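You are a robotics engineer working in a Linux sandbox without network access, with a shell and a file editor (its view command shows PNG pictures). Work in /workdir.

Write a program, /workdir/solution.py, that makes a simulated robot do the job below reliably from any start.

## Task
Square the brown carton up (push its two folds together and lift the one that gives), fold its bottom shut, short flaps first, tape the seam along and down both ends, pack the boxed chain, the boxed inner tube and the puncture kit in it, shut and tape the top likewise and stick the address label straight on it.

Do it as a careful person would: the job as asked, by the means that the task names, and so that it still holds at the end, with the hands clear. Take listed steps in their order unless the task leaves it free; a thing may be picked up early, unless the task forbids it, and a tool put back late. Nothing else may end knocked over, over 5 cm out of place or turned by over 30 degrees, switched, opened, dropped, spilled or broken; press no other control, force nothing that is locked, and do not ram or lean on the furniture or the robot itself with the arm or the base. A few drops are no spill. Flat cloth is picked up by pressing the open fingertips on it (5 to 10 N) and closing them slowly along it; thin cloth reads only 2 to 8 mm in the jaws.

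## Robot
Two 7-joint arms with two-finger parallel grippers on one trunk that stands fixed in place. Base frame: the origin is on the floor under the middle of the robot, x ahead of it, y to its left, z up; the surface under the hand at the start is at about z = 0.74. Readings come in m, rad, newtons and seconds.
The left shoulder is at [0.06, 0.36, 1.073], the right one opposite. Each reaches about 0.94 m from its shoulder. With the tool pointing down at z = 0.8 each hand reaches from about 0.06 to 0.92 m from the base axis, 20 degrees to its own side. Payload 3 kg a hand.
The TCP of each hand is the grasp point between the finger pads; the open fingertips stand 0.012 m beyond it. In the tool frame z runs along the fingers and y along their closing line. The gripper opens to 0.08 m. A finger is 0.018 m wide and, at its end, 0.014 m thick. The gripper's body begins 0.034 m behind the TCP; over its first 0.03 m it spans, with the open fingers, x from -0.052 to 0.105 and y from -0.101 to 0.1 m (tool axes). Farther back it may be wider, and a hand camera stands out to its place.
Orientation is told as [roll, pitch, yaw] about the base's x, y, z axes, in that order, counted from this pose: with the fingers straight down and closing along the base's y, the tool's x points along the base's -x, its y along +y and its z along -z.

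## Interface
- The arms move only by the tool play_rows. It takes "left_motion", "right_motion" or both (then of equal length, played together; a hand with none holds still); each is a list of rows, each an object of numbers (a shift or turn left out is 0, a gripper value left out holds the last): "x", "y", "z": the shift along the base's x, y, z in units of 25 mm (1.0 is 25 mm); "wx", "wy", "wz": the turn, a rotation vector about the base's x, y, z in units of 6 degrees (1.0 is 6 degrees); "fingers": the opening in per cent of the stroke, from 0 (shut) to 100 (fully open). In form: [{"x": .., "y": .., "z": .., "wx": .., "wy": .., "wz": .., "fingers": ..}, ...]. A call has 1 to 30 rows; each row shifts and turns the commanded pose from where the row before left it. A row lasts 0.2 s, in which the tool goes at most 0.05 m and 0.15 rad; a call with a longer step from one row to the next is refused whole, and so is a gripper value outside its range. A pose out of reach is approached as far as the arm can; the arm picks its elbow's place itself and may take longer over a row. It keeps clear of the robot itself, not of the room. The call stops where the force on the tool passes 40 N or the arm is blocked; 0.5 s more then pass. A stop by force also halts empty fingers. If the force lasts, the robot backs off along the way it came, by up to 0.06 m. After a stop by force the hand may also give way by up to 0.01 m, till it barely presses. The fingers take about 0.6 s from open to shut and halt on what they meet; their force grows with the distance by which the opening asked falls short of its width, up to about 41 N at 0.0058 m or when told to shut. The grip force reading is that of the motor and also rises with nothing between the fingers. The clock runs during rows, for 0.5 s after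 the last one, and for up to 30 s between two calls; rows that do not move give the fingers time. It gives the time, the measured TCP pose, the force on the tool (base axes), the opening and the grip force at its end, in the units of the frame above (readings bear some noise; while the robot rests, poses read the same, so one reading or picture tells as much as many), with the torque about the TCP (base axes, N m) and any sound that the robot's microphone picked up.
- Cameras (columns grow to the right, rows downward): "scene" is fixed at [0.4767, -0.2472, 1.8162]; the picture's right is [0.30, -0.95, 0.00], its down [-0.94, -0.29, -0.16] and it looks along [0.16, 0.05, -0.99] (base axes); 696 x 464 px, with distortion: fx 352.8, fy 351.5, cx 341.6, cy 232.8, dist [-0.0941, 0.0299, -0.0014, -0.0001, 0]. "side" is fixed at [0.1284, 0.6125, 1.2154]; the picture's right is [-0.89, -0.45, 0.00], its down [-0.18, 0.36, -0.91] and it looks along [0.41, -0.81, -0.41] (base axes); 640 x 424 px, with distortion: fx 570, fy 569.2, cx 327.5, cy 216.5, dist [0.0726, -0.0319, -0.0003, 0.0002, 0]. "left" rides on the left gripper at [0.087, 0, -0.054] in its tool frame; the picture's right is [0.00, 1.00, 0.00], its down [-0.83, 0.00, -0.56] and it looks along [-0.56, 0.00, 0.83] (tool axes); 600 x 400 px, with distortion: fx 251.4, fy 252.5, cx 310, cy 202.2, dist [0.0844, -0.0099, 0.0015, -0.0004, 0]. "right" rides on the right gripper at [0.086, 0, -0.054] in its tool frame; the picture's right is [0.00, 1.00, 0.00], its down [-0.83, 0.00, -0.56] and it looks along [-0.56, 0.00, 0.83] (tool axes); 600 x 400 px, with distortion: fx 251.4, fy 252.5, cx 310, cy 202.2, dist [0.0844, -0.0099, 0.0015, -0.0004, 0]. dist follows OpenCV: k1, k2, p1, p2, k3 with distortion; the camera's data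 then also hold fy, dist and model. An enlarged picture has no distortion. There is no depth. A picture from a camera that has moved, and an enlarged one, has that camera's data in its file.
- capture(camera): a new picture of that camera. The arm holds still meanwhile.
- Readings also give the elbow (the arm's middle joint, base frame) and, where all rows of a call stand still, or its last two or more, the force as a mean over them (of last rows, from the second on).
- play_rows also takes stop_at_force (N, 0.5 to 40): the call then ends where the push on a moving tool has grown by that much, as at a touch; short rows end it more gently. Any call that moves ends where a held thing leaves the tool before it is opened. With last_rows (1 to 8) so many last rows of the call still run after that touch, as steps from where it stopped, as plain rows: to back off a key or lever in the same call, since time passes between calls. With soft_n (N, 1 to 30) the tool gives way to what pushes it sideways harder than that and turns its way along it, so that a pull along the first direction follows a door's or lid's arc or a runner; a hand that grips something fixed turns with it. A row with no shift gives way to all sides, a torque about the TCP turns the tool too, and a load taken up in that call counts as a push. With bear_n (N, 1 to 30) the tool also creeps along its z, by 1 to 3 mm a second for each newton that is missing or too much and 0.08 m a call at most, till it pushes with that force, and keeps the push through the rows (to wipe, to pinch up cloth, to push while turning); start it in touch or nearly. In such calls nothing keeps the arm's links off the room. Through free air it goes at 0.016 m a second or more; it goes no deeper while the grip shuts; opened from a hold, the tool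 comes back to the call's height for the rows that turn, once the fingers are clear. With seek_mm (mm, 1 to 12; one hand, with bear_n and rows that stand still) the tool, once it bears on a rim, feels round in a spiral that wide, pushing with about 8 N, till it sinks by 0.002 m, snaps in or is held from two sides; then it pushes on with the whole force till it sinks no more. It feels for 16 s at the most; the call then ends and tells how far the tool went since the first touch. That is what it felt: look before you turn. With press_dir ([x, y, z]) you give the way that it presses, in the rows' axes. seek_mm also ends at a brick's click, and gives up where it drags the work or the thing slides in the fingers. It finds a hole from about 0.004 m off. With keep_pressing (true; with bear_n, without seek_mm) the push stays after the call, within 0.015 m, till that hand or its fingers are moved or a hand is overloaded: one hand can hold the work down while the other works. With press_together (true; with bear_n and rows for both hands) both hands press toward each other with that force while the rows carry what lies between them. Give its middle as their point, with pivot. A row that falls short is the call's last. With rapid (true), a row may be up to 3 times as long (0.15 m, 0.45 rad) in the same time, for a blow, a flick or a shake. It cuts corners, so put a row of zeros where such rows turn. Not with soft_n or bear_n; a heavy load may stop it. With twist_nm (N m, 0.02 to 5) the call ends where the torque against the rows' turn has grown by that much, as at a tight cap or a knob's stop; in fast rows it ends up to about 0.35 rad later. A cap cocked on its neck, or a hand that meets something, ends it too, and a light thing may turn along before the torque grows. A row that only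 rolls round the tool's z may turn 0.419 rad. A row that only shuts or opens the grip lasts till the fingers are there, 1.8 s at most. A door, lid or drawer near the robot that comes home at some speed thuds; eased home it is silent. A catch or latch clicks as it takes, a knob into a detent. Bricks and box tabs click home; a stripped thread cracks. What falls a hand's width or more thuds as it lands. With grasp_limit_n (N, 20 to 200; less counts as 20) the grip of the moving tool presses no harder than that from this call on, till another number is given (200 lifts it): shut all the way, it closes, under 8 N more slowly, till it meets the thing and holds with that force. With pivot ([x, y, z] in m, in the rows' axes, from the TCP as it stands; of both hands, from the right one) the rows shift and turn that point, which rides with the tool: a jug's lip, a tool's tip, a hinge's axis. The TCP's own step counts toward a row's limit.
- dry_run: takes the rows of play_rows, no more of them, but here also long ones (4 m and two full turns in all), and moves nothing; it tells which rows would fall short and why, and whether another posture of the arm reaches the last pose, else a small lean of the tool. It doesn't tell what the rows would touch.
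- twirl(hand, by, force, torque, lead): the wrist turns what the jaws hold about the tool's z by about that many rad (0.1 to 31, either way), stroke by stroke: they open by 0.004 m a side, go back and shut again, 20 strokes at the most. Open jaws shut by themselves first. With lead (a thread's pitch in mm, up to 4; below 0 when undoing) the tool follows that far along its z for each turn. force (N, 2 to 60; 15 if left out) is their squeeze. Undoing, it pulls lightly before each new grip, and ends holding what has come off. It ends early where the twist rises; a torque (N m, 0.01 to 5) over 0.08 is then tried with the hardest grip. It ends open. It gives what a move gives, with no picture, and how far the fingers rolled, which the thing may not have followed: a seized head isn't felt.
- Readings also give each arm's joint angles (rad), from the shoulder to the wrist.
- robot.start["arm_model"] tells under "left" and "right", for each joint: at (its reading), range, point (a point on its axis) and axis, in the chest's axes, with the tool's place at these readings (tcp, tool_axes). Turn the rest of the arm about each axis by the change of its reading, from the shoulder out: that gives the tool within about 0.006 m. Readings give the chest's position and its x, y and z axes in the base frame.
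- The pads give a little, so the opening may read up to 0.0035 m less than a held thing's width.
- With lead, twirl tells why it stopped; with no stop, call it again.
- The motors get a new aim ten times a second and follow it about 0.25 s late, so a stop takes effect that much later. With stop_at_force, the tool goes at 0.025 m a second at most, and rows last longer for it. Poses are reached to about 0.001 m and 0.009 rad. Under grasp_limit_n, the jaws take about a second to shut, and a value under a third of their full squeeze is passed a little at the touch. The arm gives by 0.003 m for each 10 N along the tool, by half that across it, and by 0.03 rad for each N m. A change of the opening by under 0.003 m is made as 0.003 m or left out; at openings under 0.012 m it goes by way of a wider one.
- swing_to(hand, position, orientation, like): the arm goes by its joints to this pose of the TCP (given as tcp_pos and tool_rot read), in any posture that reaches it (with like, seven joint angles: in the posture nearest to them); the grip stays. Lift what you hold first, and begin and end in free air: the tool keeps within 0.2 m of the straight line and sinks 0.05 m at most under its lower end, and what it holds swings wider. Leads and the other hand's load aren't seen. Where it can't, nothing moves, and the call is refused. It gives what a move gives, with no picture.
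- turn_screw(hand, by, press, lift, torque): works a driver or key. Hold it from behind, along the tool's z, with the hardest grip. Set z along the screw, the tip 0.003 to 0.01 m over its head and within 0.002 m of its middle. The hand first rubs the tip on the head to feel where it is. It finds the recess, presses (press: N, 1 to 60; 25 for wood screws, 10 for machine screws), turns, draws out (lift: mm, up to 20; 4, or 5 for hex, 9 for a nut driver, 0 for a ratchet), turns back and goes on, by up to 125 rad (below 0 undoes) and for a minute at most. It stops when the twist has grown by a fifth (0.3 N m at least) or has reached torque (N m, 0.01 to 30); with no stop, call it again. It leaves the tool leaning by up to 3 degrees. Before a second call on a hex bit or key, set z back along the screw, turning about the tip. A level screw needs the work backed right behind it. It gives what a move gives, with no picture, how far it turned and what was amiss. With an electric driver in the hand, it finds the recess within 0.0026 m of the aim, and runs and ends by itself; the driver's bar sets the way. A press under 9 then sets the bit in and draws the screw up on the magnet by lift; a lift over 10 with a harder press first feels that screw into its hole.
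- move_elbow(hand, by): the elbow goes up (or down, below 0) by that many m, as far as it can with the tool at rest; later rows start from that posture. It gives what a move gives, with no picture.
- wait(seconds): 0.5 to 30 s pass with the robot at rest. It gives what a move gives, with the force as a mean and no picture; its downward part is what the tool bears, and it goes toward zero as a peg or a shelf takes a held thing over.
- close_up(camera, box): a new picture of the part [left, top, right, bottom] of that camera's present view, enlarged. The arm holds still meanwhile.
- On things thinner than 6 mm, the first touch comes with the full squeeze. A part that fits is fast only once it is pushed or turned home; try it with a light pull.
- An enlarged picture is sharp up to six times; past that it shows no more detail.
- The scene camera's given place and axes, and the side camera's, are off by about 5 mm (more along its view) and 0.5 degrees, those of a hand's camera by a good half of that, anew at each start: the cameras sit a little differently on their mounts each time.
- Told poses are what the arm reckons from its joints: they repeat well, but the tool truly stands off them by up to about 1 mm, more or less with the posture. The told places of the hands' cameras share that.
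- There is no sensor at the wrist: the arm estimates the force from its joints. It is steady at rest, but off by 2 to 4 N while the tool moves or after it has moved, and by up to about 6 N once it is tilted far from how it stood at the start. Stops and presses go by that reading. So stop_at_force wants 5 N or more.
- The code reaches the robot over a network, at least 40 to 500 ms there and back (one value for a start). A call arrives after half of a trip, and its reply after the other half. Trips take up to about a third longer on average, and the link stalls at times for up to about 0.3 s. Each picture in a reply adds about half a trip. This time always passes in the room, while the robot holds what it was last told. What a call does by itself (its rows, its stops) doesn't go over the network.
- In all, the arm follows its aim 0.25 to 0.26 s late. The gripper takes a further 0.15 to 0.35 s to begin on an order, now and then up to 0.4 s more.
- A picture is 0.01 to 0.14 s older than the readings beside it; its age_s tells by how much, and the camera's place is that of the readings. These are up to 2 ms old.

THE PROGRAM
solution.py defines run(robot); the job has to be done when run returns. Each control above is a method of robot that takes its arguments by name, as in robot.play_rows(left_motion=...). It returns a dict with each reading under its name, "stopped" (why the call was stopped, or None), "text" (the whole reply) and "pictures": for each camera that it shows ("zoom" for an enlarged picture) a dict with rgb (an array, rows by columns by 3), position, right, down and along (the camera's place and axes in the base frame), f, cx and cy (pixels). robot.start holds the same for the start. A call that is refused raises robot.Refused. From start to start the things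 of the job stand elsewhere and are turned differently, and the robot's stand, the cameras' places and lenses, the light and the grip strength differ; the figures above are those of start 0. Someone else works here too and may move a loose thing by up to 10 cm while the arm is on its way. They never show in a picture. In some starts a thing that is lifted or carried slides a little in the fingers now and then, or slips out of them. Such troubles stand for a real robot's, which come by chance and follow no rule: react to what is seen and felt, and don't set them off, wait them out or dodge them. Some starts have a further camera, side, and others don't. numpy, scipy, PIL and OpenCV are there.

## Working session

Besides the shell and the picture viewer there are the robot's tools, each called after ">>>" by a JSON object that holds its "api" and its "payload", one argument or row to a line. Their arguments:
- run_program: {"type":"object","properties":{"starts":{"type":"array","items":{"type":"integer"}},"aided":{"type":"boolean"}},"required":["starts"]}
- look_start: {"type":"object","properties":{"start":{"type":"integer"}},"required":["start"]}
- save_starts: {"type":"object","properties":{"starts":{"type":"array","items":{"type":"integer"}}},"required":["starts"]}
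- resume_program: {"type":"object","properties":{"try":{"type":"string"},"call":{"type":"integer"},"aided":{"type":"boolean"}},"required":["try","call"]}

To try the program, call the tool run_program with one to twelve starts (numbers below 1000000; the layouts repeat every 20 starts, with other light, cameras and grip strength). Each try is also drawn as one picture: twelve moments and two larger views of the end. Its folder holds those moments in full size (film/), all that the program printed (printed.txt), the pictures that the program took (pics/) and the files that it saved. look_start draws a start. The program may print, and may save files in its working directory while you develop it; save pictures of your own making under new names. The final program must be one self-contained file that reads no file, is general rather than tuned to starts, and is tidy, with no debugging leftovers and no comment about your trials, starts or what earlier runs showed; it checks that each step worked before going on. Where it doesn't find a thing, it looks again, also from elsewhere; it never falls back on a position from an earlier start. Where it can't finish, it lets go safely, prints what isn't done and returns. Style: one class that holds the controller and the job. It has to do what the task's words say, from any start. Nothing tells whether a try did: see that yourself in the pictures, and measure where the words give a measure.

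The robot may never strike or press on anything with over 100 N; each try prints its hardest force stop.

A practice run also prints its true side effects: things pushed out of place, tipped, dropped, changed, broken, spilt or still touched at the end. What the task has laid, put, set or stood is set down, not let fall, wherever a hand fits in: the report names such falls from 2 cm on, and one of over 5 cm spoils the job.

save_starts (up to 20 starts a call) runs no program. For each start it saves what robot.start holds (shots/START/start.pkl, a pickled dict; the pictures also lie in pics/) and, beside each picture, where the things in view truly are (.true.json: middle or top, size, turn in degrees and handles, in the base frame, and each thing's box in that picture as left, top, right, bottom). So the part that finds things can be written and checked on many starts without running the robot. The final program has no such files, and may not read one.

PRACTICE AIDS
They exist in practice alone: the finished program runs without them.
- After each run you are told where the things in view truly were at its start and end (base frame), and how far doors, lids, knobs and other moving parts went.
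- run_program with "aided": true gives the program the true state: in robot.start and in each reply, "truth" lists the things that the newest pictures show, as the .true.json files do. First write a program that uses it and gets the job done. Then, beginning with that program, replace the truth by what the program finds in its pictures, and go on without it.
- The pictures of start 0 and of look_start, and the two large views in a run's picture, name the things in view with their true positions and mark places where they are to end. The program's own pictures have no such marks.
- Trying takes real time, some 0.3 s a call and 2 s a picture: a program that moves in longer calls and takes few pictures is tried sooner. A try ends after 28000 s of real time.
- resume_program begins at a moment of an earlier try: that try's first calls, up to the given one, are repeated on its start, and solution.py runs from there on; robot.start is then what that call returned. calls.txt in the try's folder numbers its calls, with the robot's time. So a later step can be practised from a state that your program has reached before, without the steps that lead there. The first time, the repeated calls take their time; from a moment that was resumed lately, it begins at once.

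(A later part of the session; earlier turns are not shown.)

>>> {"api": "run_program", "payload": {
  "starts": [310,311,312,313,314,315,316,317,318,319],
  "aided": false
}}

```text
start 310: the program ran to its end; ended at 993 s after 411 calls; force stops 2, the hardest at 40 N; side effects: none; picture: runs/086_start310/film.png
truly, at the start (base frame, m): brown carton middle [0.633, -0.06, 0.742], turned -70.0 degrees; boxed chain middle [0.592, 0.245, 0.757], turned 1.0 degrees; brown carton inside top [0.596, -0.074, 0.819], turned -70.0 degrees; boxed inner tube middle [0.591, 0.325, 0.766], turned 1.0 degrees; puncture kit middle [0.594, 0.165, 0.756], turned 1.0 degrees; address label middle [0.797, -0.349, 0.815], turned -97.0 degrees; order tray middle [0.592, 0.245, 0.747], turned -89.0 degrees; brown carton back bottom flap middle [0.605, -0.23, 0.751], turned to 0.3 degrees (shut 90.0, open 0.0); brown carton right bottom flap middle [0.621, -0.262, 0.744], turned to -0.0 degrees (shut 90.0, open 0.0); brown carton back wall middle [0.684, -0.202, 0.751], turned to 178.0 degrees (shut 90.0, open 0.0); brown carton right wall middle [0.696, -0.235, 0.744], turned to 2.0 degrees (shut 90.0, open 0.0); brown carton left wall middle [0.621, -0.027, 0.749], turned to 2.0 degrees (shut 90.0, open 0.0); brown carton left top flap middle [0.697, 0.0, 0.749], turned to 0.0 degrees (shut 90.0, open 0.0); brown carton left bottom flap middle [0.546, -0.055, 0.749], turned to 0.0 degrees (shut 90.0, open 0.0); red tape gun middle [0.602, -0.484, 0.769], turned -102.0 degrees; label feeder middle [0.823, -0.352, 0.777], turned -97.0 degrees
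truly, at the end (base frame, m): brown carton middle [0.648, -0.085, 0.787], turned -27.0 degrees; boxed chain middle [0.559, -0.128, 0.76], turned -118.0 degrees; brown carton inside top [0.614, -0.154, 0.748], turned -27.0 degrees; boxed inner tube middle [0.618, -0.154, 0.766], turned -117.0 degrees; puncture kit middle [0.618, -0.156, 0.8], turned -118.0 degrees; address label middle [0.594, -0.185, 0.835], turned -118.0 degrees; red tape gun middle [0.602, -0.486, 0.769], turned -102.0 degrees; order tray middle [0.592, 0.245, 0.747], turned -89.0 degrees
truly, parts that move: brown carton back bottom flap turns from 90 (shut) to 0 (open) degrees: 0.3 at the start, -1.9 to 90.3 on the way, 90 at the end; brown carton right bottom flap turns from 90 (shut) to 0 (open) degrees: -0 at the start, -0 to 151.4 on the way, 89.7 at the end; brown carton back wall turns from 90 (shut) to 0 (open) degrees: 178 at the start, 45 to 178 on the way, 91.8 at the end; brown carton right wall turns from 90 (shut) to 0 (open) degrees: 2 at the start, 2 to 135 on the way, 88.2 at the end; brown carton left wall turns from 90 (shut) to 0 (open) degrees: 2 at the start, 2 to 135 on the way, 88.2 at the end; brown carton left top flap turns from 90 (shut) to 0 (open) degrees: 0 at the start, -0.2 to 129.8 on the way, 90 at the end; brown carton left bottom flap turns from 90 (shut) to 0 (open) degrees: 0 at the start, 0 to 150.1 on the way, 89.7 at the end; brown carton front top flap turns from 90 (shut) to 0 (open) degrees: 0 at the start, -132.5 to 90.3 on the way, 90.3 at the end
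The carton is packed, taped and labelled.

start 311: the program ran to its end; ended at 962 s after 369 calls; force stops 0; side effects: none; picture: runs/086_start311/film.png
truly, at the start (base frame, m): brown carton middle [0.583, -0.038, 0.742], turned -109.0 degrees; boxed chain middle [0.551, 0.284, 0.757], turned 5.0 degrees; brown carton inside top [0.545, -0.025, 0.818], turned -109.0 degrees; boxed inner tube middle [0.544, 0.363, 0.766], turned 5.0 degrees; puncture kit middle [0.558, 0.204, 0.756], turned 5.0 degrees; address label middle [0.775, -0.292, 0.815], turned -81.0 degrees; brown carton back top flap middle [0.614, -0.207, 0.751], turned to 0.0 degrees (shut 90.0, open 0.0); brown carton back wall middle [0.535, -0.18, 0.751], turned to 178.0 degrees (shut 90.0, open 0.0); order tray middle [0.551, 0.284, 0.747], turned -85.0 degrees; brown carton back bottom flap middle [0.455, -0.153, 0.751], turned to 0.0 degrees (shut 90.0, open 0.0); brown carton right bottom flap middle [0.448, -0.188, 0.744], turned to -0.0 degrees (shut 90.0, open 0.0); brown carton front top flap middle [0.662, -0.065, 0.742], turned to 0.0 degrees (shut 90.0, open 0.0); brown carton left top flap middle [0.67, -0.03, 0.748], turned to 0.0 degrees (shut 90.0, open 0.0); brown carton left wall middle [0.594, -0.005, 0.748], turned to 2.0 degrees (shut 90.0, open 0.0); brown carton front bottom flap middle [0.503, -0.011, 0.742], turned to 0.0 degrees (shut 90.0, open 0.0); label feeder middle [0.8, -0.288, 0.777], turned -81.0 degrees
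truly, at the end (base frame, m): brown carton middle [0.632, -0.033, 0.787], turned -10.0 degrees; boxed chain middle [0.56, -0.098, 0.76], turned -101.0 degrees; brown carton inside top [0.618, -0.109, 0.748], turned -10.0 degrees; boxed inner tube middle [0.622, -0.109, 0.766], turned -101.0 degrees; puncture kit middle [0.622, -0.106, 0.8], turned -101.0 degrees; address label middle [0.612, -0.142, 0.835], turned -101.0 degrees; red tape gun middle [0.533, -0.481, 0.769], turned -90.0 degrees; order tray middle [0.551, 0.284, 0.747], turned -85.0 degrees
truly, parts that move: brown carton back top flap turns from 90 (shut) to 0 (open) degrees: 0 at the start, -129.6 to 90.3 on the way, 90.2 at the end; brown carton back wall turns from 90 (shut) to 0 (open) degrees: 178 at the start, 45 to 178 on the way, 91.3 at the end; brown carton back bottom flap turns from 90 (shut) to 0 (open) degrees: 0 at the start, -1.9 to 90.3 on the way, 90 at the end; brown carton right bottom flap turns from 90 (shut) to 0 (open) degrees: -0 at the start, -0 to 150.2 on the way, 89.7 at the end; brown carton front top flap turns from 90 (shut) to 0 (open) degrees: 0 at the start, -131.5 to 90.3 on the way, 90.3 at the end; brown carton left top flap turns from 90 (shut) to 0 (open) degrees: 0 at the start, 0 to 128.7 on the way, 90 at the end; brown carton left wall turns from 90 (shut) to 0 (open) degrees: 2 at the start, 2 to 135 on the way, 88.7 at the end; brown carton front bottom flap turns from 90 (shut) to 0 (open) degrees: 0 at the start, 0 to 90.3 on the way, 90 at the end
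The carton is packed, taped and labelled.

start 312: the program ran to its end; ended at 897 s after 395 calls; force stops 0; side effects: none; picture: runs/086_start312/film.png
truly, at the start (base frame, m): brown carton middle [0.471, -0.118, 0.742], turned -86.0 degrees; boxed chain middle [0.448, 0.166, 0.757], turned -8.0 degrees; brown carton inside top [0.431, -0.121, 0.818], turned -86.0 degrees; boxed inner tube middle [0.459, 0.245, 0.766], turned -8.0 degrees; puncture kit middle [0.437, 0.087, 0.756], turned -8.0 degrees; address label middle [0.669, -0.346, 0.815], turned -93.0 degrees; folded orange t-shirt middle [0.71, 0.257, 0.771], turned -89.0 degrees; folded orange t-shirt middle [0.718, 0.262, 0.75], turned -91.0 degrees; order tray middle [0.448, 0.166, 0.747], turned -98.0 degrees; label feeder middle [0.695, -0.348, 0.777], turned -93.0 degrees; brown carton back top flap middle [0.564, -0.262, 0.751], turned to 0.0 degrees (shut 90.0, open 0.0); brown carton back wall middle [0.48, -0.268, 0.751], turned to 178.0 degrees (shut 90.0, open 0.0); brown carton back bottom flap middle [0.396, -0.273, 0.751], turned to 0.0 degrees (shut 90.0, open 0.0); red tape gun middle [0.418, -0.562, 0.769], turned -97.0 degrees; brown carton left top flap middle [0.548, -0.078, 0.748], turned to 0.0 degrees (shut 90.0, open 0.0); brown carton front top flap middle [0.554, -0.113, 0.742], turned to 0.0 degrees (shut 90.0, open 0.0)
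truly, at the end (base frame, m): brown carton middle [0.629, -0.079, 0.787], turned -25.0 degrees; boxed chain middle [0.541, -0.127, 0.76], turned -116.0 degrees; brown carton inside top [0.597, -0.149, 0.748], turned -25.0 degrees; boxed inner tube middle [0.602, -0.154, 0.766], turned -115.0 degrees; puncture kit middle [0.599, -0.153, 0.8], turned -115.0 degrees; address label middle [0.585, -0.182, 0.835], turned -114.0 degrees; red tape gun middle [0.417, -0.566, 0.769], turned -98.0 degrees; order tray middle [0.448, 0.166, 0.747], turned -98.0 degrees
truly, parts that move: brown carton back top flap turns from 90 (shut) to 0 (open) degrees: 0 at the start, -132.7 to 90.3 on the way, 90.2 at the end; brown carton back wall turns from 90 (shut) to 0 (open) degrees: 178 at the start, 45 to 178 on the way, 91.7 at the end; brown carton back bottom flap turns from 90 (shut) to 0 (open) degrees: 0 at the start, -2 to 90.3 on the way, 90 at the end; brown carton left top flap turns from 90 (shut) to 0 (open) degrees: 0 at the start, 0 to 131.2 on the way, 90 at the end; brown carton front top flap turns from 90 (shut) to 0 (open) degrees: 0 at the start, -132 to 90.3 on the way, 90.3 at the end; brown carton right top flap turns from 90 (shut) to 0 (open) degrees: -0 at the start, -0.1 to 130.8 on the way, 90 at the end; brown carton right wall turns from 90 (shut) to 0 (open) degrees: 2 at the start, 2 to 135 on the way, 88.3 at the end; brown carton left wall turns from 90 (shut) to 0 (open) degrees: 2 at the start, 2 to 135 on the way, 88.3 at the end
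The carton is packed, taped and labelled.

start 313: the program ran to its end; ended at 517 s after 234 calls; force stops 0; side effects: parcel left top is still touched; picture: runs/086_start313/film.png
truly, at the start (base frame, m): brown carton middle [0.564, -0.147, 0.742], turned -89.0 degrees; boxed chain middle [0.539, 0.123, 0.757], turned -9.0 degrees; brown carton inside top [0.524, -0.148, 0.818], turned -89.0 degrees; boxed inner tube middle [0.551, 0.202, 0.766], turned -9.0 degrees; puncture kit middle [0.527, 0.044, 0.756], turned -9.0 degrees; address label middle [0.774, -0.429, 0.815], turned -81.0 degrees; brown carton back wall middle [0.567, -0.297, 0.751], turned to 178.0 degrees (shut 90.0, open 0.0); brown carton back top flap middle [0.65, -0.295, 0.751], turned to 0.0 degrees (shut 90.0, open 0.0); brown carton right wall middle [0.567, -0.332, 0.744], turned to 2.0 degrees (shut 90.0, open 0.0); brown carton right top flap middle [0.647, -0.33, 0.744], turned to -0.0 degrees (shut 90.0, open 0.0); order tray middle [0.539, 0.123, 0.747], turned -99.0 degrees; brown carton back bottom flap middle [0.483, -0.298, 0.751], turned to 0.0 degrees (shut 90.0, open 0.0); brown carton right bottom flap middle [0.487, -0.333, 0.744], turned to -0.0 degrees (shut 90.0, open 0.0); label feeder middle [0.8, -0.425, 0.777], turned -81.0 degrees; folded orange t-shirt middle [0.81, 0.207, 0.771], turned -89.0 degrees; brown carton front top flap middle [0.647, -0.145, 0.742], turned to 0.0 degrees (shut 90.0, open 0.0)
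truly, at the end (base frame, m): brown carton middle [0.316, -0.013, 0.732], turned -3.0 degrees; boxed chain middle [0.539, 0.123, 0.757], turned -9.0 degrees; brown carton inside top [0.34, -0.09, 0.701], turned -3.0 degrees; boxed inner tube middle [0.551, 0.202, 0.766], turned -9.0 degrees; puncture kit middle [0.527, 0.044, 0.756], turned -9.0 degrees; address label middle [0.774, -0.429, 0.815], turned -81.0 degrees; label feeder middle [0.8, -0.425, 0.777], turned -81.0 degrees; brown carton right top flap middle [0.343, -0.094, 0.867], turned to 0.9 degrees (shut 90.0, open 0.0); brown carton right wall middle [0.398, -0.095, 0.808], turned to 87.4 degrees (shut 90.0, open 0.0); folded blue shorts middle [0.811, -0.71, 0.764], turned -89.0 degrees; folded blue shorts middle [0.817, -0.704, 0.748], turned -91.0 degrees; red tape gun middle [0.54, -0.612, 0.769], turned -76.0 degrees; brown carton right bottom flap middle [0.398, -0.095, 0.751], turned to 89.7 degrees (shut 90.0, open 0.0)
truly, parts that move: brown carton back wall turns from 90 (shut) to 0 (open) degrees: 178 at the start, 45 to 178 on the way, 92.6 at the end; brown carton back top flap turns from 90 (shut) to 0 (open) degrees: 0 at the start, 0 to 1 on the way, 0.7 at the end; brown carton right wall turns from 90 (shut) to 0 (open) degrees: 2 at the start, 2 to 135 on the way, 87.4 at the end; brown carton right top flap turns from 90 (shut) to 0 (open) degrees: -0 at the start, -0 to 2.9 on the way, 0.9 at the end; brown carton back bottom flap turns from 90 (shut) to 0 (open) degrees: 0 at the start, -1.9 to 90.4 on the way, 90.2 at the end; brown carton right bottom flap turns from 90 (shut) to 0 (open) degrees: -0 at the start, -0 to 151.1 on the way, 89.7 at the end; brown carton front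 top flap turns from 90 (shut) to 0 (open) degrees: 0 at the start, 0 to 1 on the way, 0.4 at the end; brown carton left wall turns from 90 (shut) to 0 (open) degrees: 2 at the start, 2 to 135 on the way, 87.4 at the end
Stopped, since the carton is not to be seen. Not done: turn it upright; open the top; pack the boxed chain; pack the boxed inner tube; pack the puncture kit; fold the short top flaps; fold the long top flaps; tape the top; put the tape gun back; stick the label on.

start 314: the program ran to its end; ended at 961 s after 383 calls; force stops 0; side effects: none; picture: runs/086_start314/film.png
truly, at the start (base frame, m): brown carton middle [0.569, -0.099, 0.742], turned -86.0 degrees; boxed chain middle [0.553, 0.209, 0.757], turned 4.0 degrees; brown carton inside top [0.53, -0.102, 0.819], turned -86.0 degrees; boxed inner tube middle [0.547, 0.289, 0.766], turned 4.0 degrees; puncture kit middle [0.56, 0.129, 0.756], turned 4.0 degrees; address label middle [0.744, -0.305, 0.815], turned -98.0 degrees; order tray middle [0.553, 0.209, 0.747], turned -86.0 degrees; brown carton back wall middle [0.579, -0.249, 0.751], turned to 178.0 degrees (shut 90.0, open 0.0); brown carton back top flap middle [0.663, -0.244, 0.751], turned to 0.0 degrees (shut 90.0, open 0.0); brown carton right wall middle [0.581, -0.284, 0.744], turned to 2.0 degrees (shut 90.0, open 0.0); brown carton back bottom flap middle [0.495, -0.254, 0.751], turned to 0.0 degrees (shut 90.0, open 0.0); folded orange t-shirt middle [0.81, 0.307, 0.771], turned -89.0 degrees; brown carton right top flap middle [0.661, -0.279, 0.744], turned to 0.0 degrees (shut 90.0, open 0.0); brown carton right bottom flap middle [0.501, -0.289, 0.744], turned to -0.0 degrees (shut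 90.0, open 0.0); folded orange t-shirt middle [0.818, 0.312, 0.75], turned -91.0 degrees; brown carton left wall middle [0.567, -0.064, 0.749], turned to 2.0 degrees (shut 90.0, open 0.0)
truly, at the end (base frame, m): brown carton middle [0.636, 0.011, 0.787], turned -5.0 degrees; boxed chain middle [0.569, -0.061, 0.76], turned -96.0 degrees; brown carton inside top [0.63, -0.065, 0.748], turned -5.0 degrees; boxed inner tube middle [0.632, -0.063, 0.766], turned -96.0 degrees; puncture kit middle [0.632, -0.064, 0.8], turned -96.0 degrees; address label middle [0.627, -0.101, 0.835], turned -95.0 degrees; red tape gun middle [0.541, -0.516, 0.769], turned -98.0 degrees; order tray middle [0.554, 0.209, 0.747], turned -86.0 degrees
truly, parts that move: brown carton back wall turns from 90 (shut) to 0 (open) degrees: 178 at the start, 45.1 to 178 on the way, 91.3 at the end; brown carton back top flap turns from 90 (shut) to 0 (open) degrees: 0 at the start, -131.9 to 90.3 on the way, 90.2 at the end; brown carton right wall turns from 90 (shut) to 0 (open) degrees: 2 at the start, 2 to 134.9 on the way, 88.7 at the end; brown carton back bottom flap turns from 90 (shut) to 0 (open) degrees: 0 at the start, -1.9 to 90.3 on the way, 90 at the end; brown carton right top flap turns from 90 (shut) to 0 (open) degrees: 0 at the start, -0.3 to 132.8 on the way, 90 at the end; brown carton right bottom flap turns from 90 (shut) to 0 (open) degrees: -0 at the start, -0 to 148.6 on the way, 89.7 at the end; brown carton left wall turns from 90 (shut) to 0 (open) degrees: 2 at the start, 2 to 134.9 on the way, 88.7 at the end; brown carton left top flap turns from 90 (shut) to 0 (open) degrees: 0 at the start, -0.2 to 127.2 on the way, 90 at the end
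The carton is packed, taped and labelled.

start 315: the program ran to its end; ended at 911 s after 381 calls; force stops 0; side effects: none; picture: runs/086_start315/film.png
truly, at the start (base frame, m): brown carton middle [0.56, -0.155, 0.742], turned -90.0 degrees; boxed chain middle [0.555, 0.12, 0.757], turned 0.0 degrees; brown carton inside top [0.52, -0.155, 0.818], turned -90.0 degrees; boxed inner tube middle [0.555, 0.2, 0.766], turned 0.0 degrees; puncture kit middle [0.555, 0.04, 0.756], turned 0.0 degrees; address label middle [0.754, -0.43, 0.815], turned -90.0 degrees; brown carton back wall middle [0.56, -0.305, 0.751], turned to 178.0 degrees (shut 90.0, open 0.0); order tray middle [0.555, 0.12, 0.747], turned -90.0 degrees; brown carton right wall middle [0.56, -0.34, 0.744], turned to 2.0 degrees (shut 90.0, open 0.0); brown carton back top flap middle [0.644, -0.305, 0.751], turned to 0.0 degrees (shut 90.0, open 0.0); brown carton right top flap middle [0.64, -0.34, 0.744], turned to -0.0 degrees (shut 90.0, open 0.0); brown carton back bottom flap middle [0.476, -0.305, 0.751], turned to 0.0 degrees (shut 90.0, open 0.0); brown carton right bottom flap middle [0.48, -0.34, 0.744], turned to -0.0 degrees (shut 90.0, open 0.0); label feeder middle [0.78, -0.43, 0.777], turned -90.0 degrees; brown carton front top flap middle [0.644, -0.155, 0.742], turned to 0.0 degrees (shut 90.0, open 0.0); brown carton front bottom flap middle [0.476, -0.155, 0.742], turned to 0.0 degrees (shut 90.0, open 0.0)
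truly, at the end (base frame, m): brown carton middle [0.685, -0.182, 0.787], turned -20.0 degrees; boxed chain middle [0.6, -0.234, 0.76], turned 68.0 degrees; brown carton inside top [0.659, -0.254, 0.748], turned -20.0 degrees; boxed inner tube middle [0.661, -0.256, 0.766], turned -112.0 degrees; puncture kit middle [0.661, -0.256, 0.8], turned 69.0 degrees; address label middle [0.754, -0.43, 0.815], turned -90.0 degrees; red tape gun middle [0.535, -0.615, 0.769], turned -91.0 degrees; brown carton back top flap middle [0.643, -0.306, 0.864], turned to 37.0 degrees (shut 90.0, open 0.0)
truly, parts that move: brown carton back wall turns from 90 (shut) to 0 (open) degrees: 178 at the start, 45 to 178 on the way, 91.4 at the end; brown carton right wall turns from 90 (shut) to 0 (open) degrees: 2 at the start, 2 to 135 on the way, 88.6 at the end; brown carton back top flap turns from 90 (shut) to 0 (open) degrees: 0 at the start, -131.5 to 90.3 on the way, 37 at the end; brown carton right top flap turns from 90 (shut) to 0 (open) degrees: -0 at the start, -0.5 to 130.9 on the way, 87.3 at the end; brown carton back bottom flap turns from 90 (shut) to 0 (open) degrees: 0 at the start, -2 to 90.4 on the way, 90 at the end; brown carton right bottom flap turns from 90 (shut) to 0 (open) degrees: -0 at the start, -0 to 151.8 on the way, 89.7 at the end; brown carton front top flap turns from 90 (shut) to 0 (open) degrees: 0 at the start, -132.1 to 90.3 on the way, 36.6 at the end; brown carton front bottom flap turns from 90 (shut) to 0 (open) degrees: 0 at the start, 0 to 90.3 on the way, 90 at the end
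Stopped, since a pose is out of reach. Not done: tape the top; put the tape gun back; stick the label on.

start 316: the program ran to its end; ended at 852 s after 361 calls; force stops 0; side effects: none; picture: runs/086_start316/film.png
truly, at the start (base frame, m): brown carton middle [0.466, -0.153, 0.742], turned -86.0 degrees; boxed chain middle [0.478, 0.116, 0.757], turned -2.0 degrees; brown carton inside top [0.427, -0.155, 0.818], turned -86.0 degrees; boxed inner tube middle [0.48, 0.196, 0.766], turned -2.0 degrees; puncture kit middle [0.475, 0.036, 0.756], turned -2.0 degrees; address label middle [0.699, -0.442, 0.815], turned -70.0 degrees; brown carton right top flap middle [0.559, -0.332, 0.744], turned to -0.0 degrees (shut 90.0, open 0.0); brown carton right wall middle [0.479, -0.337, 0.744], turned to 2.0 degrees (shut 90.0, open 0.0); brown carton back top flap middle [0.56, -0.296, 0.751], turned to 0.0 degrees (shut 90.0, open 0.0); brown carton back wall middle [0.477, -0.302, 0.751], turned to 178.0 degrees (shut 90.0, open 0.0); brown carton right bottom flap middle [0.399, -0.343, 0.744], turned to -0.0 degrees (shut 90.0, open 0.0); brown carton back bottom flap middle [0.393, -0.308, 0.751], turned to 0.0 degrees (shut 90.0, open 0.0); label feeder middle [0.724, -0.433, 0.777], turned -70.0 degrees; order tray middle [0.478, 0.116, 0.747], turned -92.0 degrees; brown carton front top flap middle [0.55, -0.147, 0.742], turned to 0.0 degrees (shut 90.0, open 0.0); red tape gun middle [0.478, -0.62, 0.769], turned -108.0 degrees
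truly, at the end (base frame, m): brown carton middle [0.678, -0.083, 0.787], turned -26.0 degrees; boxed chain middle [0.588, -0.128, 0.76], turned 63.0 degrees; brown carton inside top [0.644, -0.152, 0.748], turned -26.0 degrees; boxed inner tube middle [0.647, -0.153, 0.766], turned -117.0 degrees; puncture kit middle [0.65, -0.15, 0.8], turned -117.0 degrees; address label middle [0.63, -0.185, 0.835], turned -116.0 degrees; red tape gun middle [0.476, -0.622, 0.769], turned -109.0 degrees; order tray middle [0.478, 0.116, 0.747], turned -92.0 degrees
truly, parts that move: brown carton right top flap turns from 90 (shut) to 0 (open) degrees: -0 at the start, -0.6 to 130.8 on the way, 90 at the end; brown carton right wall turns from 90 (shut) to 0 (open) degrees: 2 at the start, 2 to 135 on the way, 88.6 at the end; brown carton back top flap turns from 90 (shut) to 0 (open) degrees: 0 at the start, -131.2 to 90.3 on the way, 90.2 at the end; brown carton back wall turns from 90 (shut) to 0 (open) degrees: 178 at the start, 45 to 178 on the way, 91.4 at the end; brown carton right bottom flap turns from 90 (shut) to 0 (open) degrees: -0 at the start, -0 to 150.6 on the way, 89.7 at the end; brown carton back bottom flap turns from 90 (shut) to 0 (open) degrees: 0 at the start, -1.9 to 90.3 on the way, 90 at the end; brown carton front top flap turns from 90 (shut) to 0 (open) degrees: 0 at the start, -131.3 to 90.3 on the way, 90.3 at the end; brown carton left top flap turns from 90 (shut) to 0 (open) degrees: 0 at the start, -0.2 to 128.6 on the way, 90 at the end
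The carton is packed, taped and labelled.

start 317: the simulator could not run this start; take another

start 318: the program ran to its end; ended at 982 s after 392 calls; force stops 0; side effects: none; picture: runs/086_start318/film.png
truly, at the start (base frame, m): brown carton middle [0.52, -0.026, 0.742], turned -85.0 degrees; boxed chain middle [0.491, 0.268, 0.757], turned 9.0 degrees; brown carton inside top [0.48, -0.029, 0.818], turned -85.0 degrees; boxed inner tube middle [0.479, 0.347, 0.766], turned 9.0 degrees; puncture kit middle [0.503, 0.189, 0.756], turned 9.0 degrees; address label middle [0.715, -0.259, 0.815], turned -114.0 degrees; brown carton back wall middle [0.533, -0.175, 0.751], turned to 178.0 degrees (shut 90.0, open 0.0); folded orange t-shirt middle [0.76, 0.357, 0.771], turned -89.0 degrees; brown carton back top flap middle [0.616, -0.168, 0.751], turned to 0.0 degrees (shut 90.0, open 0.0); order tray middle [0.491, 0.268, 0.747], turned -81.0 degrees; brown carton back bottom flap middle [0.449, -0.182, 0.751], turned to 0.0 degrees (shut 90.0, open 0.0); folded orange t-shirt middle [0.768, 0.362, 0.75], turned -91.0 degrees; brown carton front top flap middle [0.603, -0.019, 0.742], turned to 0.0 degrees (shut 90.0, open 0.0); brown carton left wall middle [0.517, 0.009, 0.748], turned to 2.0 degrees (shut 90.0, open 0.0); brown carton left top flap middle [0.596, 0.016, 0.748], turned to 0.0 degrees (shut 90.0, open 0.0); brown carton front bottom flap middle [0.436, -0.033, 0.742], turned to 0.0 degrees (shut 90.0, open 0.0)
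truly, at the end (base frame, m): brown carton middle [0.681, 0.011, 0.787], turned -27.0 degrees; boxed chain middle [0.589, -0.03, 0.76], turned -118.0 degrees; brown carton inside top [0.646, -0.057, 0.748], turned -27.0 degrees; boxed inner tube middle [0.65, -0.058, 0.766], turned -119.0 degrees; puncture kit middle [0.649, -0.06, 0.8], turned -118.0 degrees; address label middle [0.629, -0.09, 0.835], turned -117.0 degrees; red tape gun middle [0.47, -0.46, 0.769], turned -102.0 degrees; order tray middle [0.491, 0.268, 0.747], turned -81.0 degrees
truly, parts that move: brown carton back wall turns from 90 (shut) to 0 (open) degrees: 178 at the start, 45.2 to 178 on the way, 91.6 at the end; brown carton back top flap turns from 90 (shut) to 0 (open) degrees: 0 at the start, -130.3 to 90.3 on the way, 90.2 at the end; brown carton back bottom flap turns from 90 (shut) to 0 (open) degrees: 0 at the start, -1.9 to 90.4 on the way, 90 at the end; brown carton front top flap turns from 90 (shut) to 0 (open) degrees: 0 at the start, -131.9 to 90.3 on the way, 90.3 at the end; brown carton left wall turns from 90 (shut) to 0 (open) degrees: 2 at the start, 2 to 134.8 on the way, 88.4 at the end; brown carton left top flap turns from 90 (shut) to 0 (open) degrees: 0 at the start, -0.3 to 131.2 on the way, 90 at the end; brown carton front bottom flap turns from 90 (shut) to 0 (open) degrees: 0 at the start, 0 to 90.3 on the way, 90 at the end; brown carton right top flap turns from 90 (shut) to 0 (open) degrees: -0 at the start, -0.2 to 128.7 on the way, 90 at the end
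The carton is packed, taped and labelled.

start 319: the program ran to its end; ended at 945 s after 387 calls; force stops 0; side effects: none; picture: runs/086_start319/film.png
truly, at the start (base frame, m): brown carton middle [0.612, -0.005, 0.742], turned -67.0 degrees; boxed chain middle [0.577, 0.29, 0.757], turned -5.0 degrees; brown carton inside top [0.576, -0.021, 0.818], turned -67.0 degrees; boxed inner tube middle [0.584, 0.37, 0.766], turned -5.0 degrees; puncture kit middle [0.57, 0.211, 0.756], turned -5.0 degrees; address label middle [0.825, -0.304, 0.815], turned -80.0 degrees; brown carton back bottom flap middle [0.594, -0.176, 0.751], turned to 0.0 degrees (shut 90.0, open 0.0); brown carton right bottom flap middle [0.611, -0.207, 0.744], turned to -0.0 degrees (shut 90.0, open 0.0); order tray middle [0.577, 0.29, 0.747], turned -95.0 degrees; brown carton back wall middle [0.671, -0.143, 0.751], turned to 178.0 degrees (shut 90.0, open 0.0); brown carton right wall middle [0.685, -0.176, 0.744], turned to 2.0 degrees (shut 90.0, open 0.0); brown carton front bottom flap middle [0.535, -0.038, 0.742], turned to 0.0 degrees (shut 90.0, open 0.0); brown carton back top flap middle [0.748, -0.11, 0.751], turned to 0.0 degrees (shut 90.0, open 0.0); brown carton right top flap middle [0.758, -0.144, 0.744], turned to -0.0 degrees (shut 90.0, open 0.0); brown carton left bottom flap middle [0.525, -0.004, 0.748], turned to 0.0 degrees (shut 90.0, open 0.0); brown carton left wall middle [0.598, 0.027, 0.748], turned to 2.0 degrees (shut 90.0, open 0.0)
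truly, at the end (base frame, m): brown carton middle [0.639, -0.018, 0.787], turned -10.0 degrees; boxed chain middle [0.559, -0.084, 0.76], turned -101.0 degrees; brown carton inside top [0.625, -0.094, 0.748], turned -10.0 degrees; boxed inner tube middle [0.626, -0.095, 0.766], turned -101.0 degrees; puncture kit middle [0.63, -0.094, 0.8], turned -101.0 degrees; address label middle [0.618, -0.129, 0.835], turned -99.0 degrees; red tape gun middle [0.552, -0.454, 0.769], turned -84.0 degrees; order tray middle [0.577, 0.29, 0.747], turned -95.0 degrees
truly, parts that move: brown carton back bottom flap turns from 90 (shut) to 0 (open) degrees: 0 at the start, -1.9 to 90.3 on the way, 90 at the end; brown carton right bottom flap turns from 90 (shut) to 0 (open) degrees: -0 at the start, -0 to 149.8 on the way, 89.7 at the end; brown carton back wall turns from 90 (shut) to 0 (open) degrees: 178 at the start, 45 to 178 on the way, 91.6 at the end; brown carton right wall turns from 90 (shut) to 0 (open) degrees: 2 at the start, 2 to 135 on the way, 88.4 at the end; brown carton front bottom flap turns from 90 (shut) to 0 (open) degrees: 0 at the start, 0 to 90.3 on the way, 90 at the end; brown carton back top flap turns from 90 (shut) to 0 (open) degrees: 0 at the start, -130 to 90.3 on the way, 90.1 at the end; brown carton right top flap turns from 90 (shut) to 0 (open) degrees: -0 at the start, -0.1 to 127.6 on the way, 90 at the end; brown carton left bottom flap turns from 90 (shut) to 0 (open) degrees: 0 at the start, 0 to 150.2 on the way, 89.7 at the end
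The carton is packed, taped and labelled.
```

View /workdir/runs/086_start313/film.png

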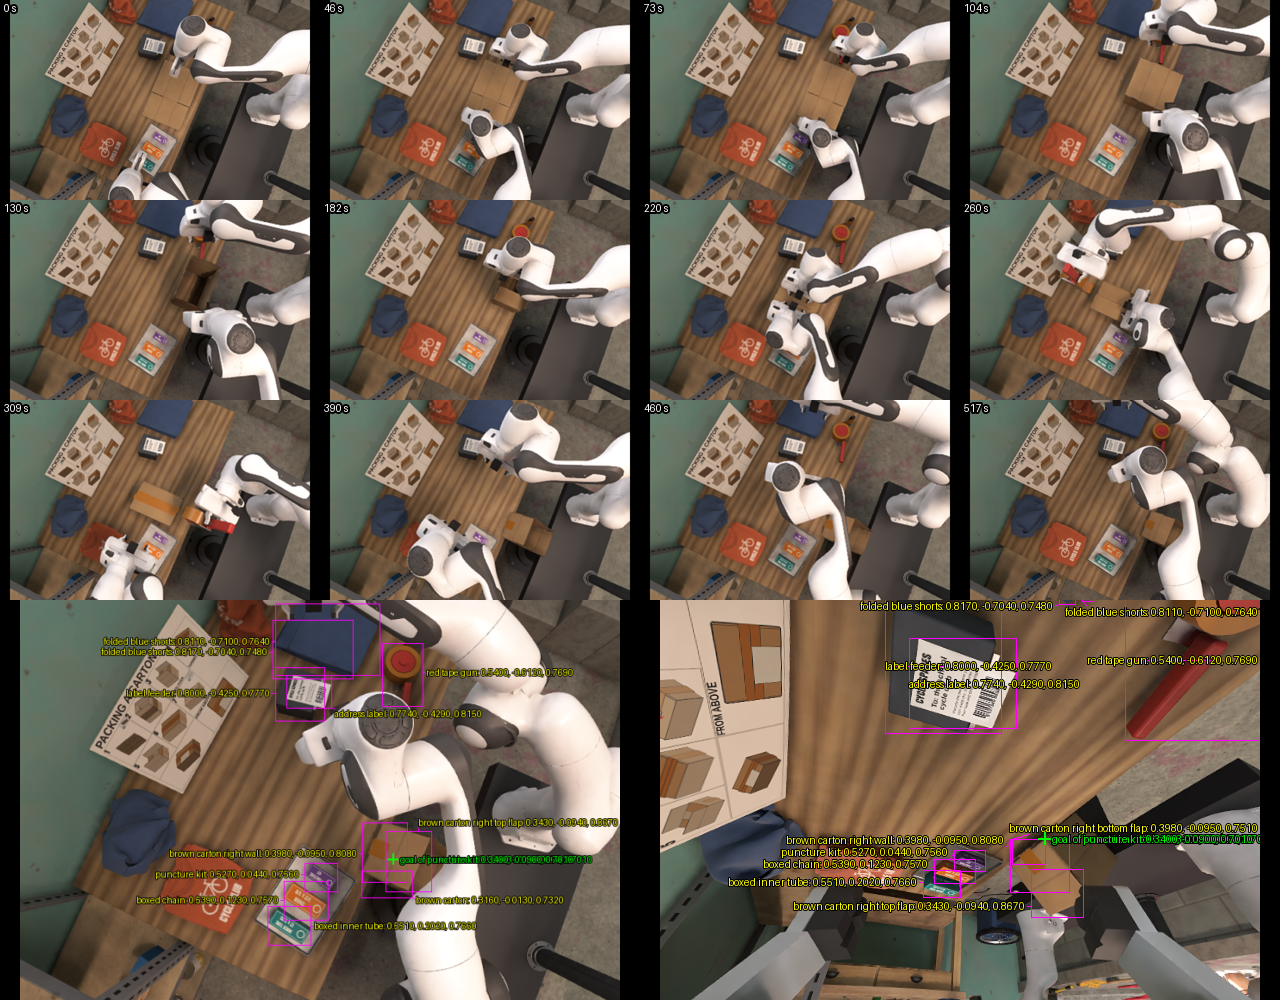

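```bash
cd /workdir; cat runs/086_start313/printed.txt; tail -75 runs/086_start313/calls.txt | cut -c1-170; ls runs/086_start313/pics | grep png | tail -30 | tr '\n' ' '; ls runs/086_start313/film
```

```text
Stopped, since the carton is not to be seen. Not done: turn it upright; open the top; pack the boxed chain; pack the boxed inner tube; pack the puncture kit; fold the short top flaps; fold the long top flaps; tape the top; put the tape gun back; stick the label on.
160 403.1 s play_rows
161 404.0 s play_rows
162 404.9 s play_rows
163 405.9 s play_rows
164 410.7 s play_rows
165 412.3 s play_rows
166 417.6 s swing_to
167 419.4 s play_rows
168 423.4 s play_rows
169 425.2 s play_rows
170 425.4 s capture
171 425.6 s capture
172 430.4 s play_rows
173 431.4 s play_rows
174 431.6 s capture
175 431.8 s capture
176 436.4 s play_rows
177 437.2 s play_rows
178 438.1 s play_rows
179 439.2 s play_rows
180 440.8 s play_rows
181 441.9 s play_rows
182 442.8 s play_rows
183 444.9 s play_rows
184 449.3 s play_rows
185 450.3 s play_rows
186 454.1 s play_rows
187 455.2 s play_rows
188 455.4 s capture
189 455.6 s capture
190 460.0 s play_rows
191 460.9 s play_rows
192 462.2 s play_rows
193 463.0 s play_rows
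194 464.0 s play_rows
195 465.0 s play_rows
196 465.1 s capture
197 465.4 s capture
198 470.0 s play_rows
199 471.0 s play_rows
200 472.2 s play_rows
201 473.5 s play_rows
202 474.8 s play_rows
203 475.9 s play_rows
204 476.9 s play_rows
205 477.8 s play_rows
206 478.6 s play_rows
207 483.3 s play_rows
208 485.1 s play_rows
209 489.6 s play_rows
210 490.6 s play_rows
211 491.9 s play_rows
212 493.0 s play_rows
213 493.8 s play_rows
214 494.7 s play_rows
215 494.9 s capture
216 495.1 s capture
217 499.5 s play_rows
218 500.5 s play_rows
219 501.3 s play_rows
220 502.4 s play_rows
221 503.3 s play_rows
222 504.1 s play_rows
223 504.3 s capture
224 504.5 s capture
225 509.3 s play_rows
226 510.4 s play_rows
227 511.6 s play_rows
228 512.5 s play_rows
229 513.6 s play_rows
230 514.5 s play_rows
231 515.6 s play_rows
232 516.4 s play_rows
233 516.6 s capture
234 516.8 s capture
094_right.png 105_left.png 106_right.png 114_right.png 117_right.png 126_right.png 131_right.png 159_left.png 160_right.png 163_left.png 164_right.png 169_right.png 180_left.png 181_right.png 187_left.png 188_right.png 200_left.png 201_right.png 204_left.png 205_right.png 219_left.png 220_right.png 228_left.png 229_right.png 248_left.png 249_right.png 256_left.png 257_right.png 267_left.png 268_right.png 00_0s.png
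01_46s.png
02_73s.png
03_104s.png
04_130s.png
05_182s.png
06_220s.png
07_260s.png
08_309s.png
09_390s.png
10_460s.png
11_517s.png
```

```bash
cd /workdir && sed -n 1,298p src/e_job.py
```

```text
    # ------------------------------------------------------------------- looking

    def photos(self, hands=SIDE):
        return [self.develop(hand, self.call("capture", camera=hand)["pictures"][hand]) for hand in hands]

    def watch(self, turn=0):
        """Pictures of the carton from its two sides."""
        target = origin(self.place) + Z * CEILING[self.stance] / 2.2
        self.travel(both(lambda s: lookout(target, 25 + turn + 90 * s)), slack=0.1)
        return self.photos()

    def match_carton(self, views, stance, guess, angles, free, reach):
        """Fit the carton's place and the free ones of its angles; gives place, angles and quality."""
        def quality(index, value):
            trial = np.where(np.arange(5) == index, value, angles)
            return self.score(views, shape(carton_boxes(stance, trial)), place[None], 0.001, others)[0]

        others, angles = self.obstacles(), angles.copy()
        place, best = self.fit(views, shape(carton_boxes(stance, angles)), guess, reach, 5 + 170 * reach, others)
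        for spans in ((45, 45, 45, 45, 24), (6, 6, 6, 6, 3))[:2 * bool(free)]:
            for index in free:
                values = angles[index] + np.linspace(-1, 1, 7 + spans[index] // 3) * spans[index]
                angles[index] = max(values, key=lambda v: quality(index, v) - 0.0002 * abs(v - angles[index]))
            place, best = self.fit(views, shape(carton_boxes(stance, angles)), place, 0.005, 2, others)
        return place, angles, best

    def find_carton(self, *free):
        """Measure the carton, which may also be as it formerly was. free are the angles that may have changed."""
        states = [(self.stance, self.place, self.angles)] + [self.former] * bool(self.former)
        for turn in (0, -35, 30):
            views, fits = self.watch(turn), []
            for reach in (0.018, 0.13):
                fits += [(state[0], *self.match_carton(views, *state, free, reach)) for state in states]
                stance, place, angles, quality = max(fits, key=lambda fit: fit[3])
                if quality > 1.3 * CARTON_FIT and (abs(place - self.place) < (0.009, 0.009, 4)).all():
                    break
            if quality > CARTON_FIT:
                self.stance, self.place, self.angles, self.former = stance, place, angles, None
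                return views
        raise Failure("the carton is not to be seen")

    def expect(self, stance, place, angles):
        """Note how the carton should be after the next move; the next look decides whether it is."""
        self.former = self.stance, self.place, self.angles
        self.stance, self.place, self.angles = stance, place, vec(*angles)

    def locate(self, name, hand, bearings=(None, 180, 250, 110)):
        """Find a thing from where the hand is, or else from elsewhere; tells whether it has moved."""
        before = self.things[name]
        for bearing in bearings:
            if bearing is not None:
                self.travel({hand: lookout(origin(before), -SIDE[hand] * bearing, 0.12, 0.34)}, slack=0.1)
            place = self.recognise(name, self.photos([hand]), before)
            if place is not None:
                self.things[name] = place
                return bearing is not None or apart(place, before) > 0.015
        raise Failure(f"the {name} is not to be seen")

    def search(self, name):
        """Find a thing that may have fallen out of a hand: near where it should be, or anywhere on the table."""
        hand = "left" if self.things[name][1] > 0 else "right"
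        self.travel(parked(other(hand)))
        try:
            self.locate(name, hand, (180, 250))
        except Failure:
            place = self.recognise(name, self.look_round(), self.things[name])
            if place is None:
                raise
            self.things[name] = place
            self.travel(parked("left") | parked("right"))

    def stays(self, name, place, hands):
        """Whether the hands, from where they are, still see a thing in its place."""
        seen = self.recognise(name, self.photos(hands), place)
        return seen is not None and apart(seen, place) < 0.009

    def look_round(self, aside=0.0):
        """Pictures of the whole table from several viewpoints."""
        def viewpoint(x, y, z, yaw, tilt):
            def pose(s):
                axes = down(-s * yaw) @ rot(Y, tilt)
                return vec(x - aside, s * (y + aside) - 0.13, z) - axes @ CAMERA, axes, STROKE
            return both(pose)

        views = []
        for spot in ((0.60, 0.29, 1.15, 0, 34), (0.64, 0.36, 1.10, 80, 34),
                     (0.73, 0.29, 1.12, 150, 15), (0.56, 0.36, 1.05, 90, 0)):
            self.travel(viewpoint(*spot), slack=0.1)
            views += self.photos()
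        return views

    def survey(self, attempt):
        """Look over the table, check the cameras against each other and find all the things."""
        views = self.look_round(0.04 * attempt)
        if not self.calibrate(views):
            raise Failure("the pictures have too little in common")
        self.read_table(views)
        self.things = {}
        for name in (KIT, TUBE, CHAIN, TRAY_NAME, GUN, LABEL_NAME, FLAT):
            goods = [self.things[n] for n in GOODS if n in self.things]
            hint = vec(self.edge + 0.2, {GUN: -0.5, LABEL_NAME: -0.3, FLAT: -0.15}.get(name, 0.2), -90 * (name == GUN))
            place = self.recognise(name, views, np.mean(goods, 0) if goods and name in (*GOODS, TRAY_NAME) else hint)
            if place is None:
                raise Failure(f"the {name} is not to be seen")
            self.things[name] = place
        self.place, self.gun_home = self.things.pop(FLAT), self.things[GUN]

    # ----------------------------------------------------------- moving the carton

    def bring(self, goal, hands, **options):
        """Move hands that have hold of the carton so that it comes to another place."""
        hold = {hand: (*seen_from(self.place, self.aim[hand]), None) for hand in hands}
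        path = [key_at(place, hold) for place in np.linspace(self.place, goal, 7)]
        self.move(path[:1] * 3 * ("bear_n" in options) + path[1:], **options)
        self.place = vec(*goal)

    def drag(self, goal):
        """Slide the flat carton under the fingertips; where only one hand reaches it, without turning it."""
        key, aside = dragging(0.115), {}
        if self.joint_margin([key], BESIDE, self.place[None])[0] < 0.05:
            hand = "left" if self.place[1] > 0 else "right"
            key, aside, goal = {hand: dragging(0)[hand]}, parked(other(hand)), vec(*goal[:2], self.place[2])
        self.travel(key_at(self.place, raised(key, 0.018)) | aside)
        self.move([key], self.place, 0.006)
        self.bring(goal, key, speed=0.008, turn=0.04, bear_n=7)

    def pinch_and_carry(self, goal, key):
        """Carry the open carton by its upright flaps."""
        self.travel(key_at(self.place, raised(key, 0.045)) | ({} if "left" in key else parked("left")))
        self.gently([key], self.place)
        self.grip(key, 0)
        if any(abs(self.gap(hand) - BOARD) > 0.003 for hand in key):
            raise Failure("a flap was missed")
        self.step({hand: Z * 0.008 for hand in key})
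        self.bring(goal, key, speed=0.015)
        self.step({hand: Z * -0.0075 for hand in key}, speed=0.004)
        self.grip(key, 0.04)

    def squeeze(self, path):
        """Close both hands on the carton and make sure that they bear on it."""
        before = self.force("left") - self.force("right")
        self.move(path, self.place, 0.005)
        if (self.force("left") - self.force("right") - before) @ rot(Z, self.place[2]) @ Y < 6:
            raise Failure("the hands found no hold on the carton")

    def clamp_and_carry(self, goal):
        """Carry the carton between the fingertips of both hands."""
        def key(spare, lift=0.0):
            return clamping(Z * (HINGE[self.stance] - 0.02 + lift), (WIDTH + BOARD) / 2 + spare, 22, -5)

        self.travel(key(0.02, 0.04), self.place)
        self.gently([key(0.02)], self.place)
        self.squeeze([key(-0.005)])
        self.move([key(-0.005, 0.01)], self.place, 0.006)
        self.bring(goal, SIDE, speed=0.015, turn=0.06)
        self.move([key(-0.005), key(0.025)], self.place, 0.005)

    def carry(self, goal):
        """Take the carton elsewhere in the way that its state allows, and look where it has come to be."""
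        if self.stance == FLAT:
            self.drag(goal)
            return self.find_flat()
        if self.stance == "upright" and max(self.angles[:2]) < 20:
            self.pinch_and_carry(goal, pinching_ends(0.04))
        elif self.stance == "inverted" and max(self.angles[2:4]) < 20:
            side = 1 if self.place[2] < -50 else -1
            self.pinch_and_carry(goal - (0, 0, 180 * (side > 0)),
                                 {"right": (vec(0, side * WIDTH / 2, 0.228), down(90 + 90 * side), 0.04)})
            self.place[2] = wrap(self.place[2], 0, 180)
        else:
            self.clamp_and_carry(goal)
        self.find_carton()

    def make_room(self, *jobs):
        """Move the carton if its place does not suit the next piece of work; gives the best way to do that work."""
        for _ in range(4):
            rating = self.rate(jobs[0], self.place[None])[0] if abs(self.place[2]) < 50 else -9
            if rating > 0.15:
                break
            goal = self.best_place(jobs)
            if self.rate(jobs[0], goal[None])[0] < rating + 0.2:
                break
            self.carry(goal)
        if self.rate(jobs[0], self.place[None])[0] < -0.4:
            raise Failure("there is no room to work")
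        return self.best_way(jobs[0])

    def best_way(self, job):
        return max(job, key=lambda way: self.rate(job[way], self.place[None])[0]) if isinstance(job, dict) else None

    def tumble(self, paths, stance, shift=0.0, spin=0.0):
        """Turn the carton by a quarter between both hands."""
        approach, squeeze, turn, land, release = paths
        if self.stance == stance:
            return
        place = self.place
        self.travel(approach[0], place)
        self.move(approach[1:], place)
        self.squeeze(squeeze)
        self.expect(stance, shifted(place, shift, 0, spin), (90 * (stance == "on end"),) * 4 + (0,))
        self.move(turn, place, 0.015, 0.08)
        self.move(land, place, 0.004)
        self.move(release, place, 0.008)
        self.find_carton(4)
        if self.stance != stance:
            raise Failure("the carton did not turn")

    # ------------------------------------------------------------------- the job

    def find_flat(self):
        for height in (0.15, 0.26):
            self.travel(raised(at_folds(0.15, -0.15), height), self.place, slack=0.1)
            place = self.recognise(FLAT, self.photos(), self.place)
            if place is not None:
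                self.place = place
                return
        raise Failure("the flat carton is not to be seen")

    def square_up(self, attempt):
        """Push the two folds together, lift the one that gives, and bend the walls past square."""
        fold, gun = FOLDS / 2, [placed(self.things[GUN], box) for box in SOLIDS[GUN]]
        if distance(spread(self.place[None], SHAPES[FLAT].points), gun).min() < 0.04:
            self.take_gun(0.012)
            self.put_down("right", self.gun_home - (0, 0.06, 0))
        beside = at_folds(fold + 0.007, -fold - 0.007)
        for last_look in (False, True):
            self.find_flat()
            self.make_room(self.squaring_ways())
            self.travel(raised(beside, 0.04), self.place)
            if last_look or self.stays(FLAT, self.place, SIDE):
                break
        self.gently([beside], self.place)
        self.move([at_folds(fold - 0.001, -fold - 0.007)], self.place, 0.004)
        if not self.move([{"right": at_folds(0, 0.015 - fold)["right"]}], self.place, 0.002, stop_at_force=8):
            raise Failure("the folds were not between the hands")
        poses = (seen_from(self.place, self.pose(hand)) for hand in SIDE)
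        left, right = ((position + axes @ vec(-0.009, 0, 0.012))[1] for position, axes in poses)
        start, bend, ease = squaring(left, left - right, 1 + attempt / 5)
        self.move(start + bend, self.place, 0.01, 0.06)
        self.pause(4)
        self.move(ease, self.place, 0.01, 0.06)
        self.expect("lying", shifted(self.place, 0, left - fold - 0.025), (0, 0, 0, 0, -9))
        self.find_carton(4)
        if self.stance == FLAT or abs(self.angles[4]) > 25:
            raise Failure("the carton did not stay open")

    def stand_up(self, attempt):
        self.tumble(standing_up(self.best_way(self.standing_ways()), self.angles[4]), "inverted", spin=-90)

    def fold_short_flaps(self, attempt):
        """Bend the short flaps well in, so that they stay near the level."""
        bottom = self.stance == "inverted"
        if not bottom:
            self.make_room(*self.closing_jobs())
        fold = functools.partial(short_fold, self.stance, across=self.place[2] < -50)
        arc = [(0, 0.05), (15, 0.05), (30, 0.05), (45, 0.04), (60, 0.04), (75, 0.032), (90, 0.032), (105, 0.032),
               (120, 0.032), (135, 0.036)] + [(144, 0.039), (153, 0.04)] * bottom
        self.travel(fold(0, 0.1, 0.012), self.place)
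        self.move([fold(0, 0.05, 0.012)] + [fold(a, r) for a, r in arc], self.place)
        self.pause(9)
        self.move([fold(a, 0.03, 0.005) for a in range(arc[-1][0] - 15, 59, -15)], self.place)
        self.angles[:2] = 92 if bottom else 80
        self.find_carton(0, 1)
        if min(self.angles[:2]) < (83 if bottom else 65):
            raise Failure("the short flaps did not stay in")

    def set_long_flaps(self, arc):
        """Press the long flaps shut, so that they stay half way."""
        self.move([long_fold(self.stance, a, r) for a, r in arc], self.place)
        self.pause(9)
        self.move([long_fold(self.stance, a, 0.05, 0.005) for a in (75, 60, 45, 30)], self.place)
        self.angles[:4] = (92, 92, 51, 51) if self.stance == "inverted" else (88, 88, 37, 37)
        self.find_carton(2, 3)
        if min(self.angles[2:4]) < 27:
            raise Failure("the long flaps did not stay in")

    def fold_long_bottom_flaps(self, attempt):
        self.make_room(self.taping_job("inverted"), self.turning_job())
        self.travel(long_fold("inverted", 0, 0.11, 0.02), self.place)
        self.move([long_fold("inverted", 0, 0.055, 0.015)], self.place)
        self.set_long_flaps([(0, 0.055), (15, 0.055), (30, 0.052), (45, 0.052), (60, 0.05), (75, 0.05), (85, 0.05),
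                             (92, 0.05)])

    def fold_long_top_flaps(self, attempt):
        """The right hand holds the short flaps down till the left long flap lies over them."""
        def hold(height):
            return {"right": holding(0, -0.05, height, flank(-1, 18))}

        left, right = scooping("left"), scooping("right")
        self.travel(left[0] | hold(0.17), self.place)
        self.move([left[1] | hold(0.12), left[2] | hold(0.089)] + left[3:], self.place)
        self.move([hold(0.16)] + right[:2], self.place, 0.025)
        self.move(right[2:], self.place)
        self.set_long_flaps([(75, 0.05), (85, 0.05), (93, 0.05)])

    def take(self, name, key, width, limit, lift=0.04):
        """Pick a thing up, unless it is seen to have been moved while the hand came down; tells whether it did."""
        (hand, (position, axes, _)), = key.items()
```

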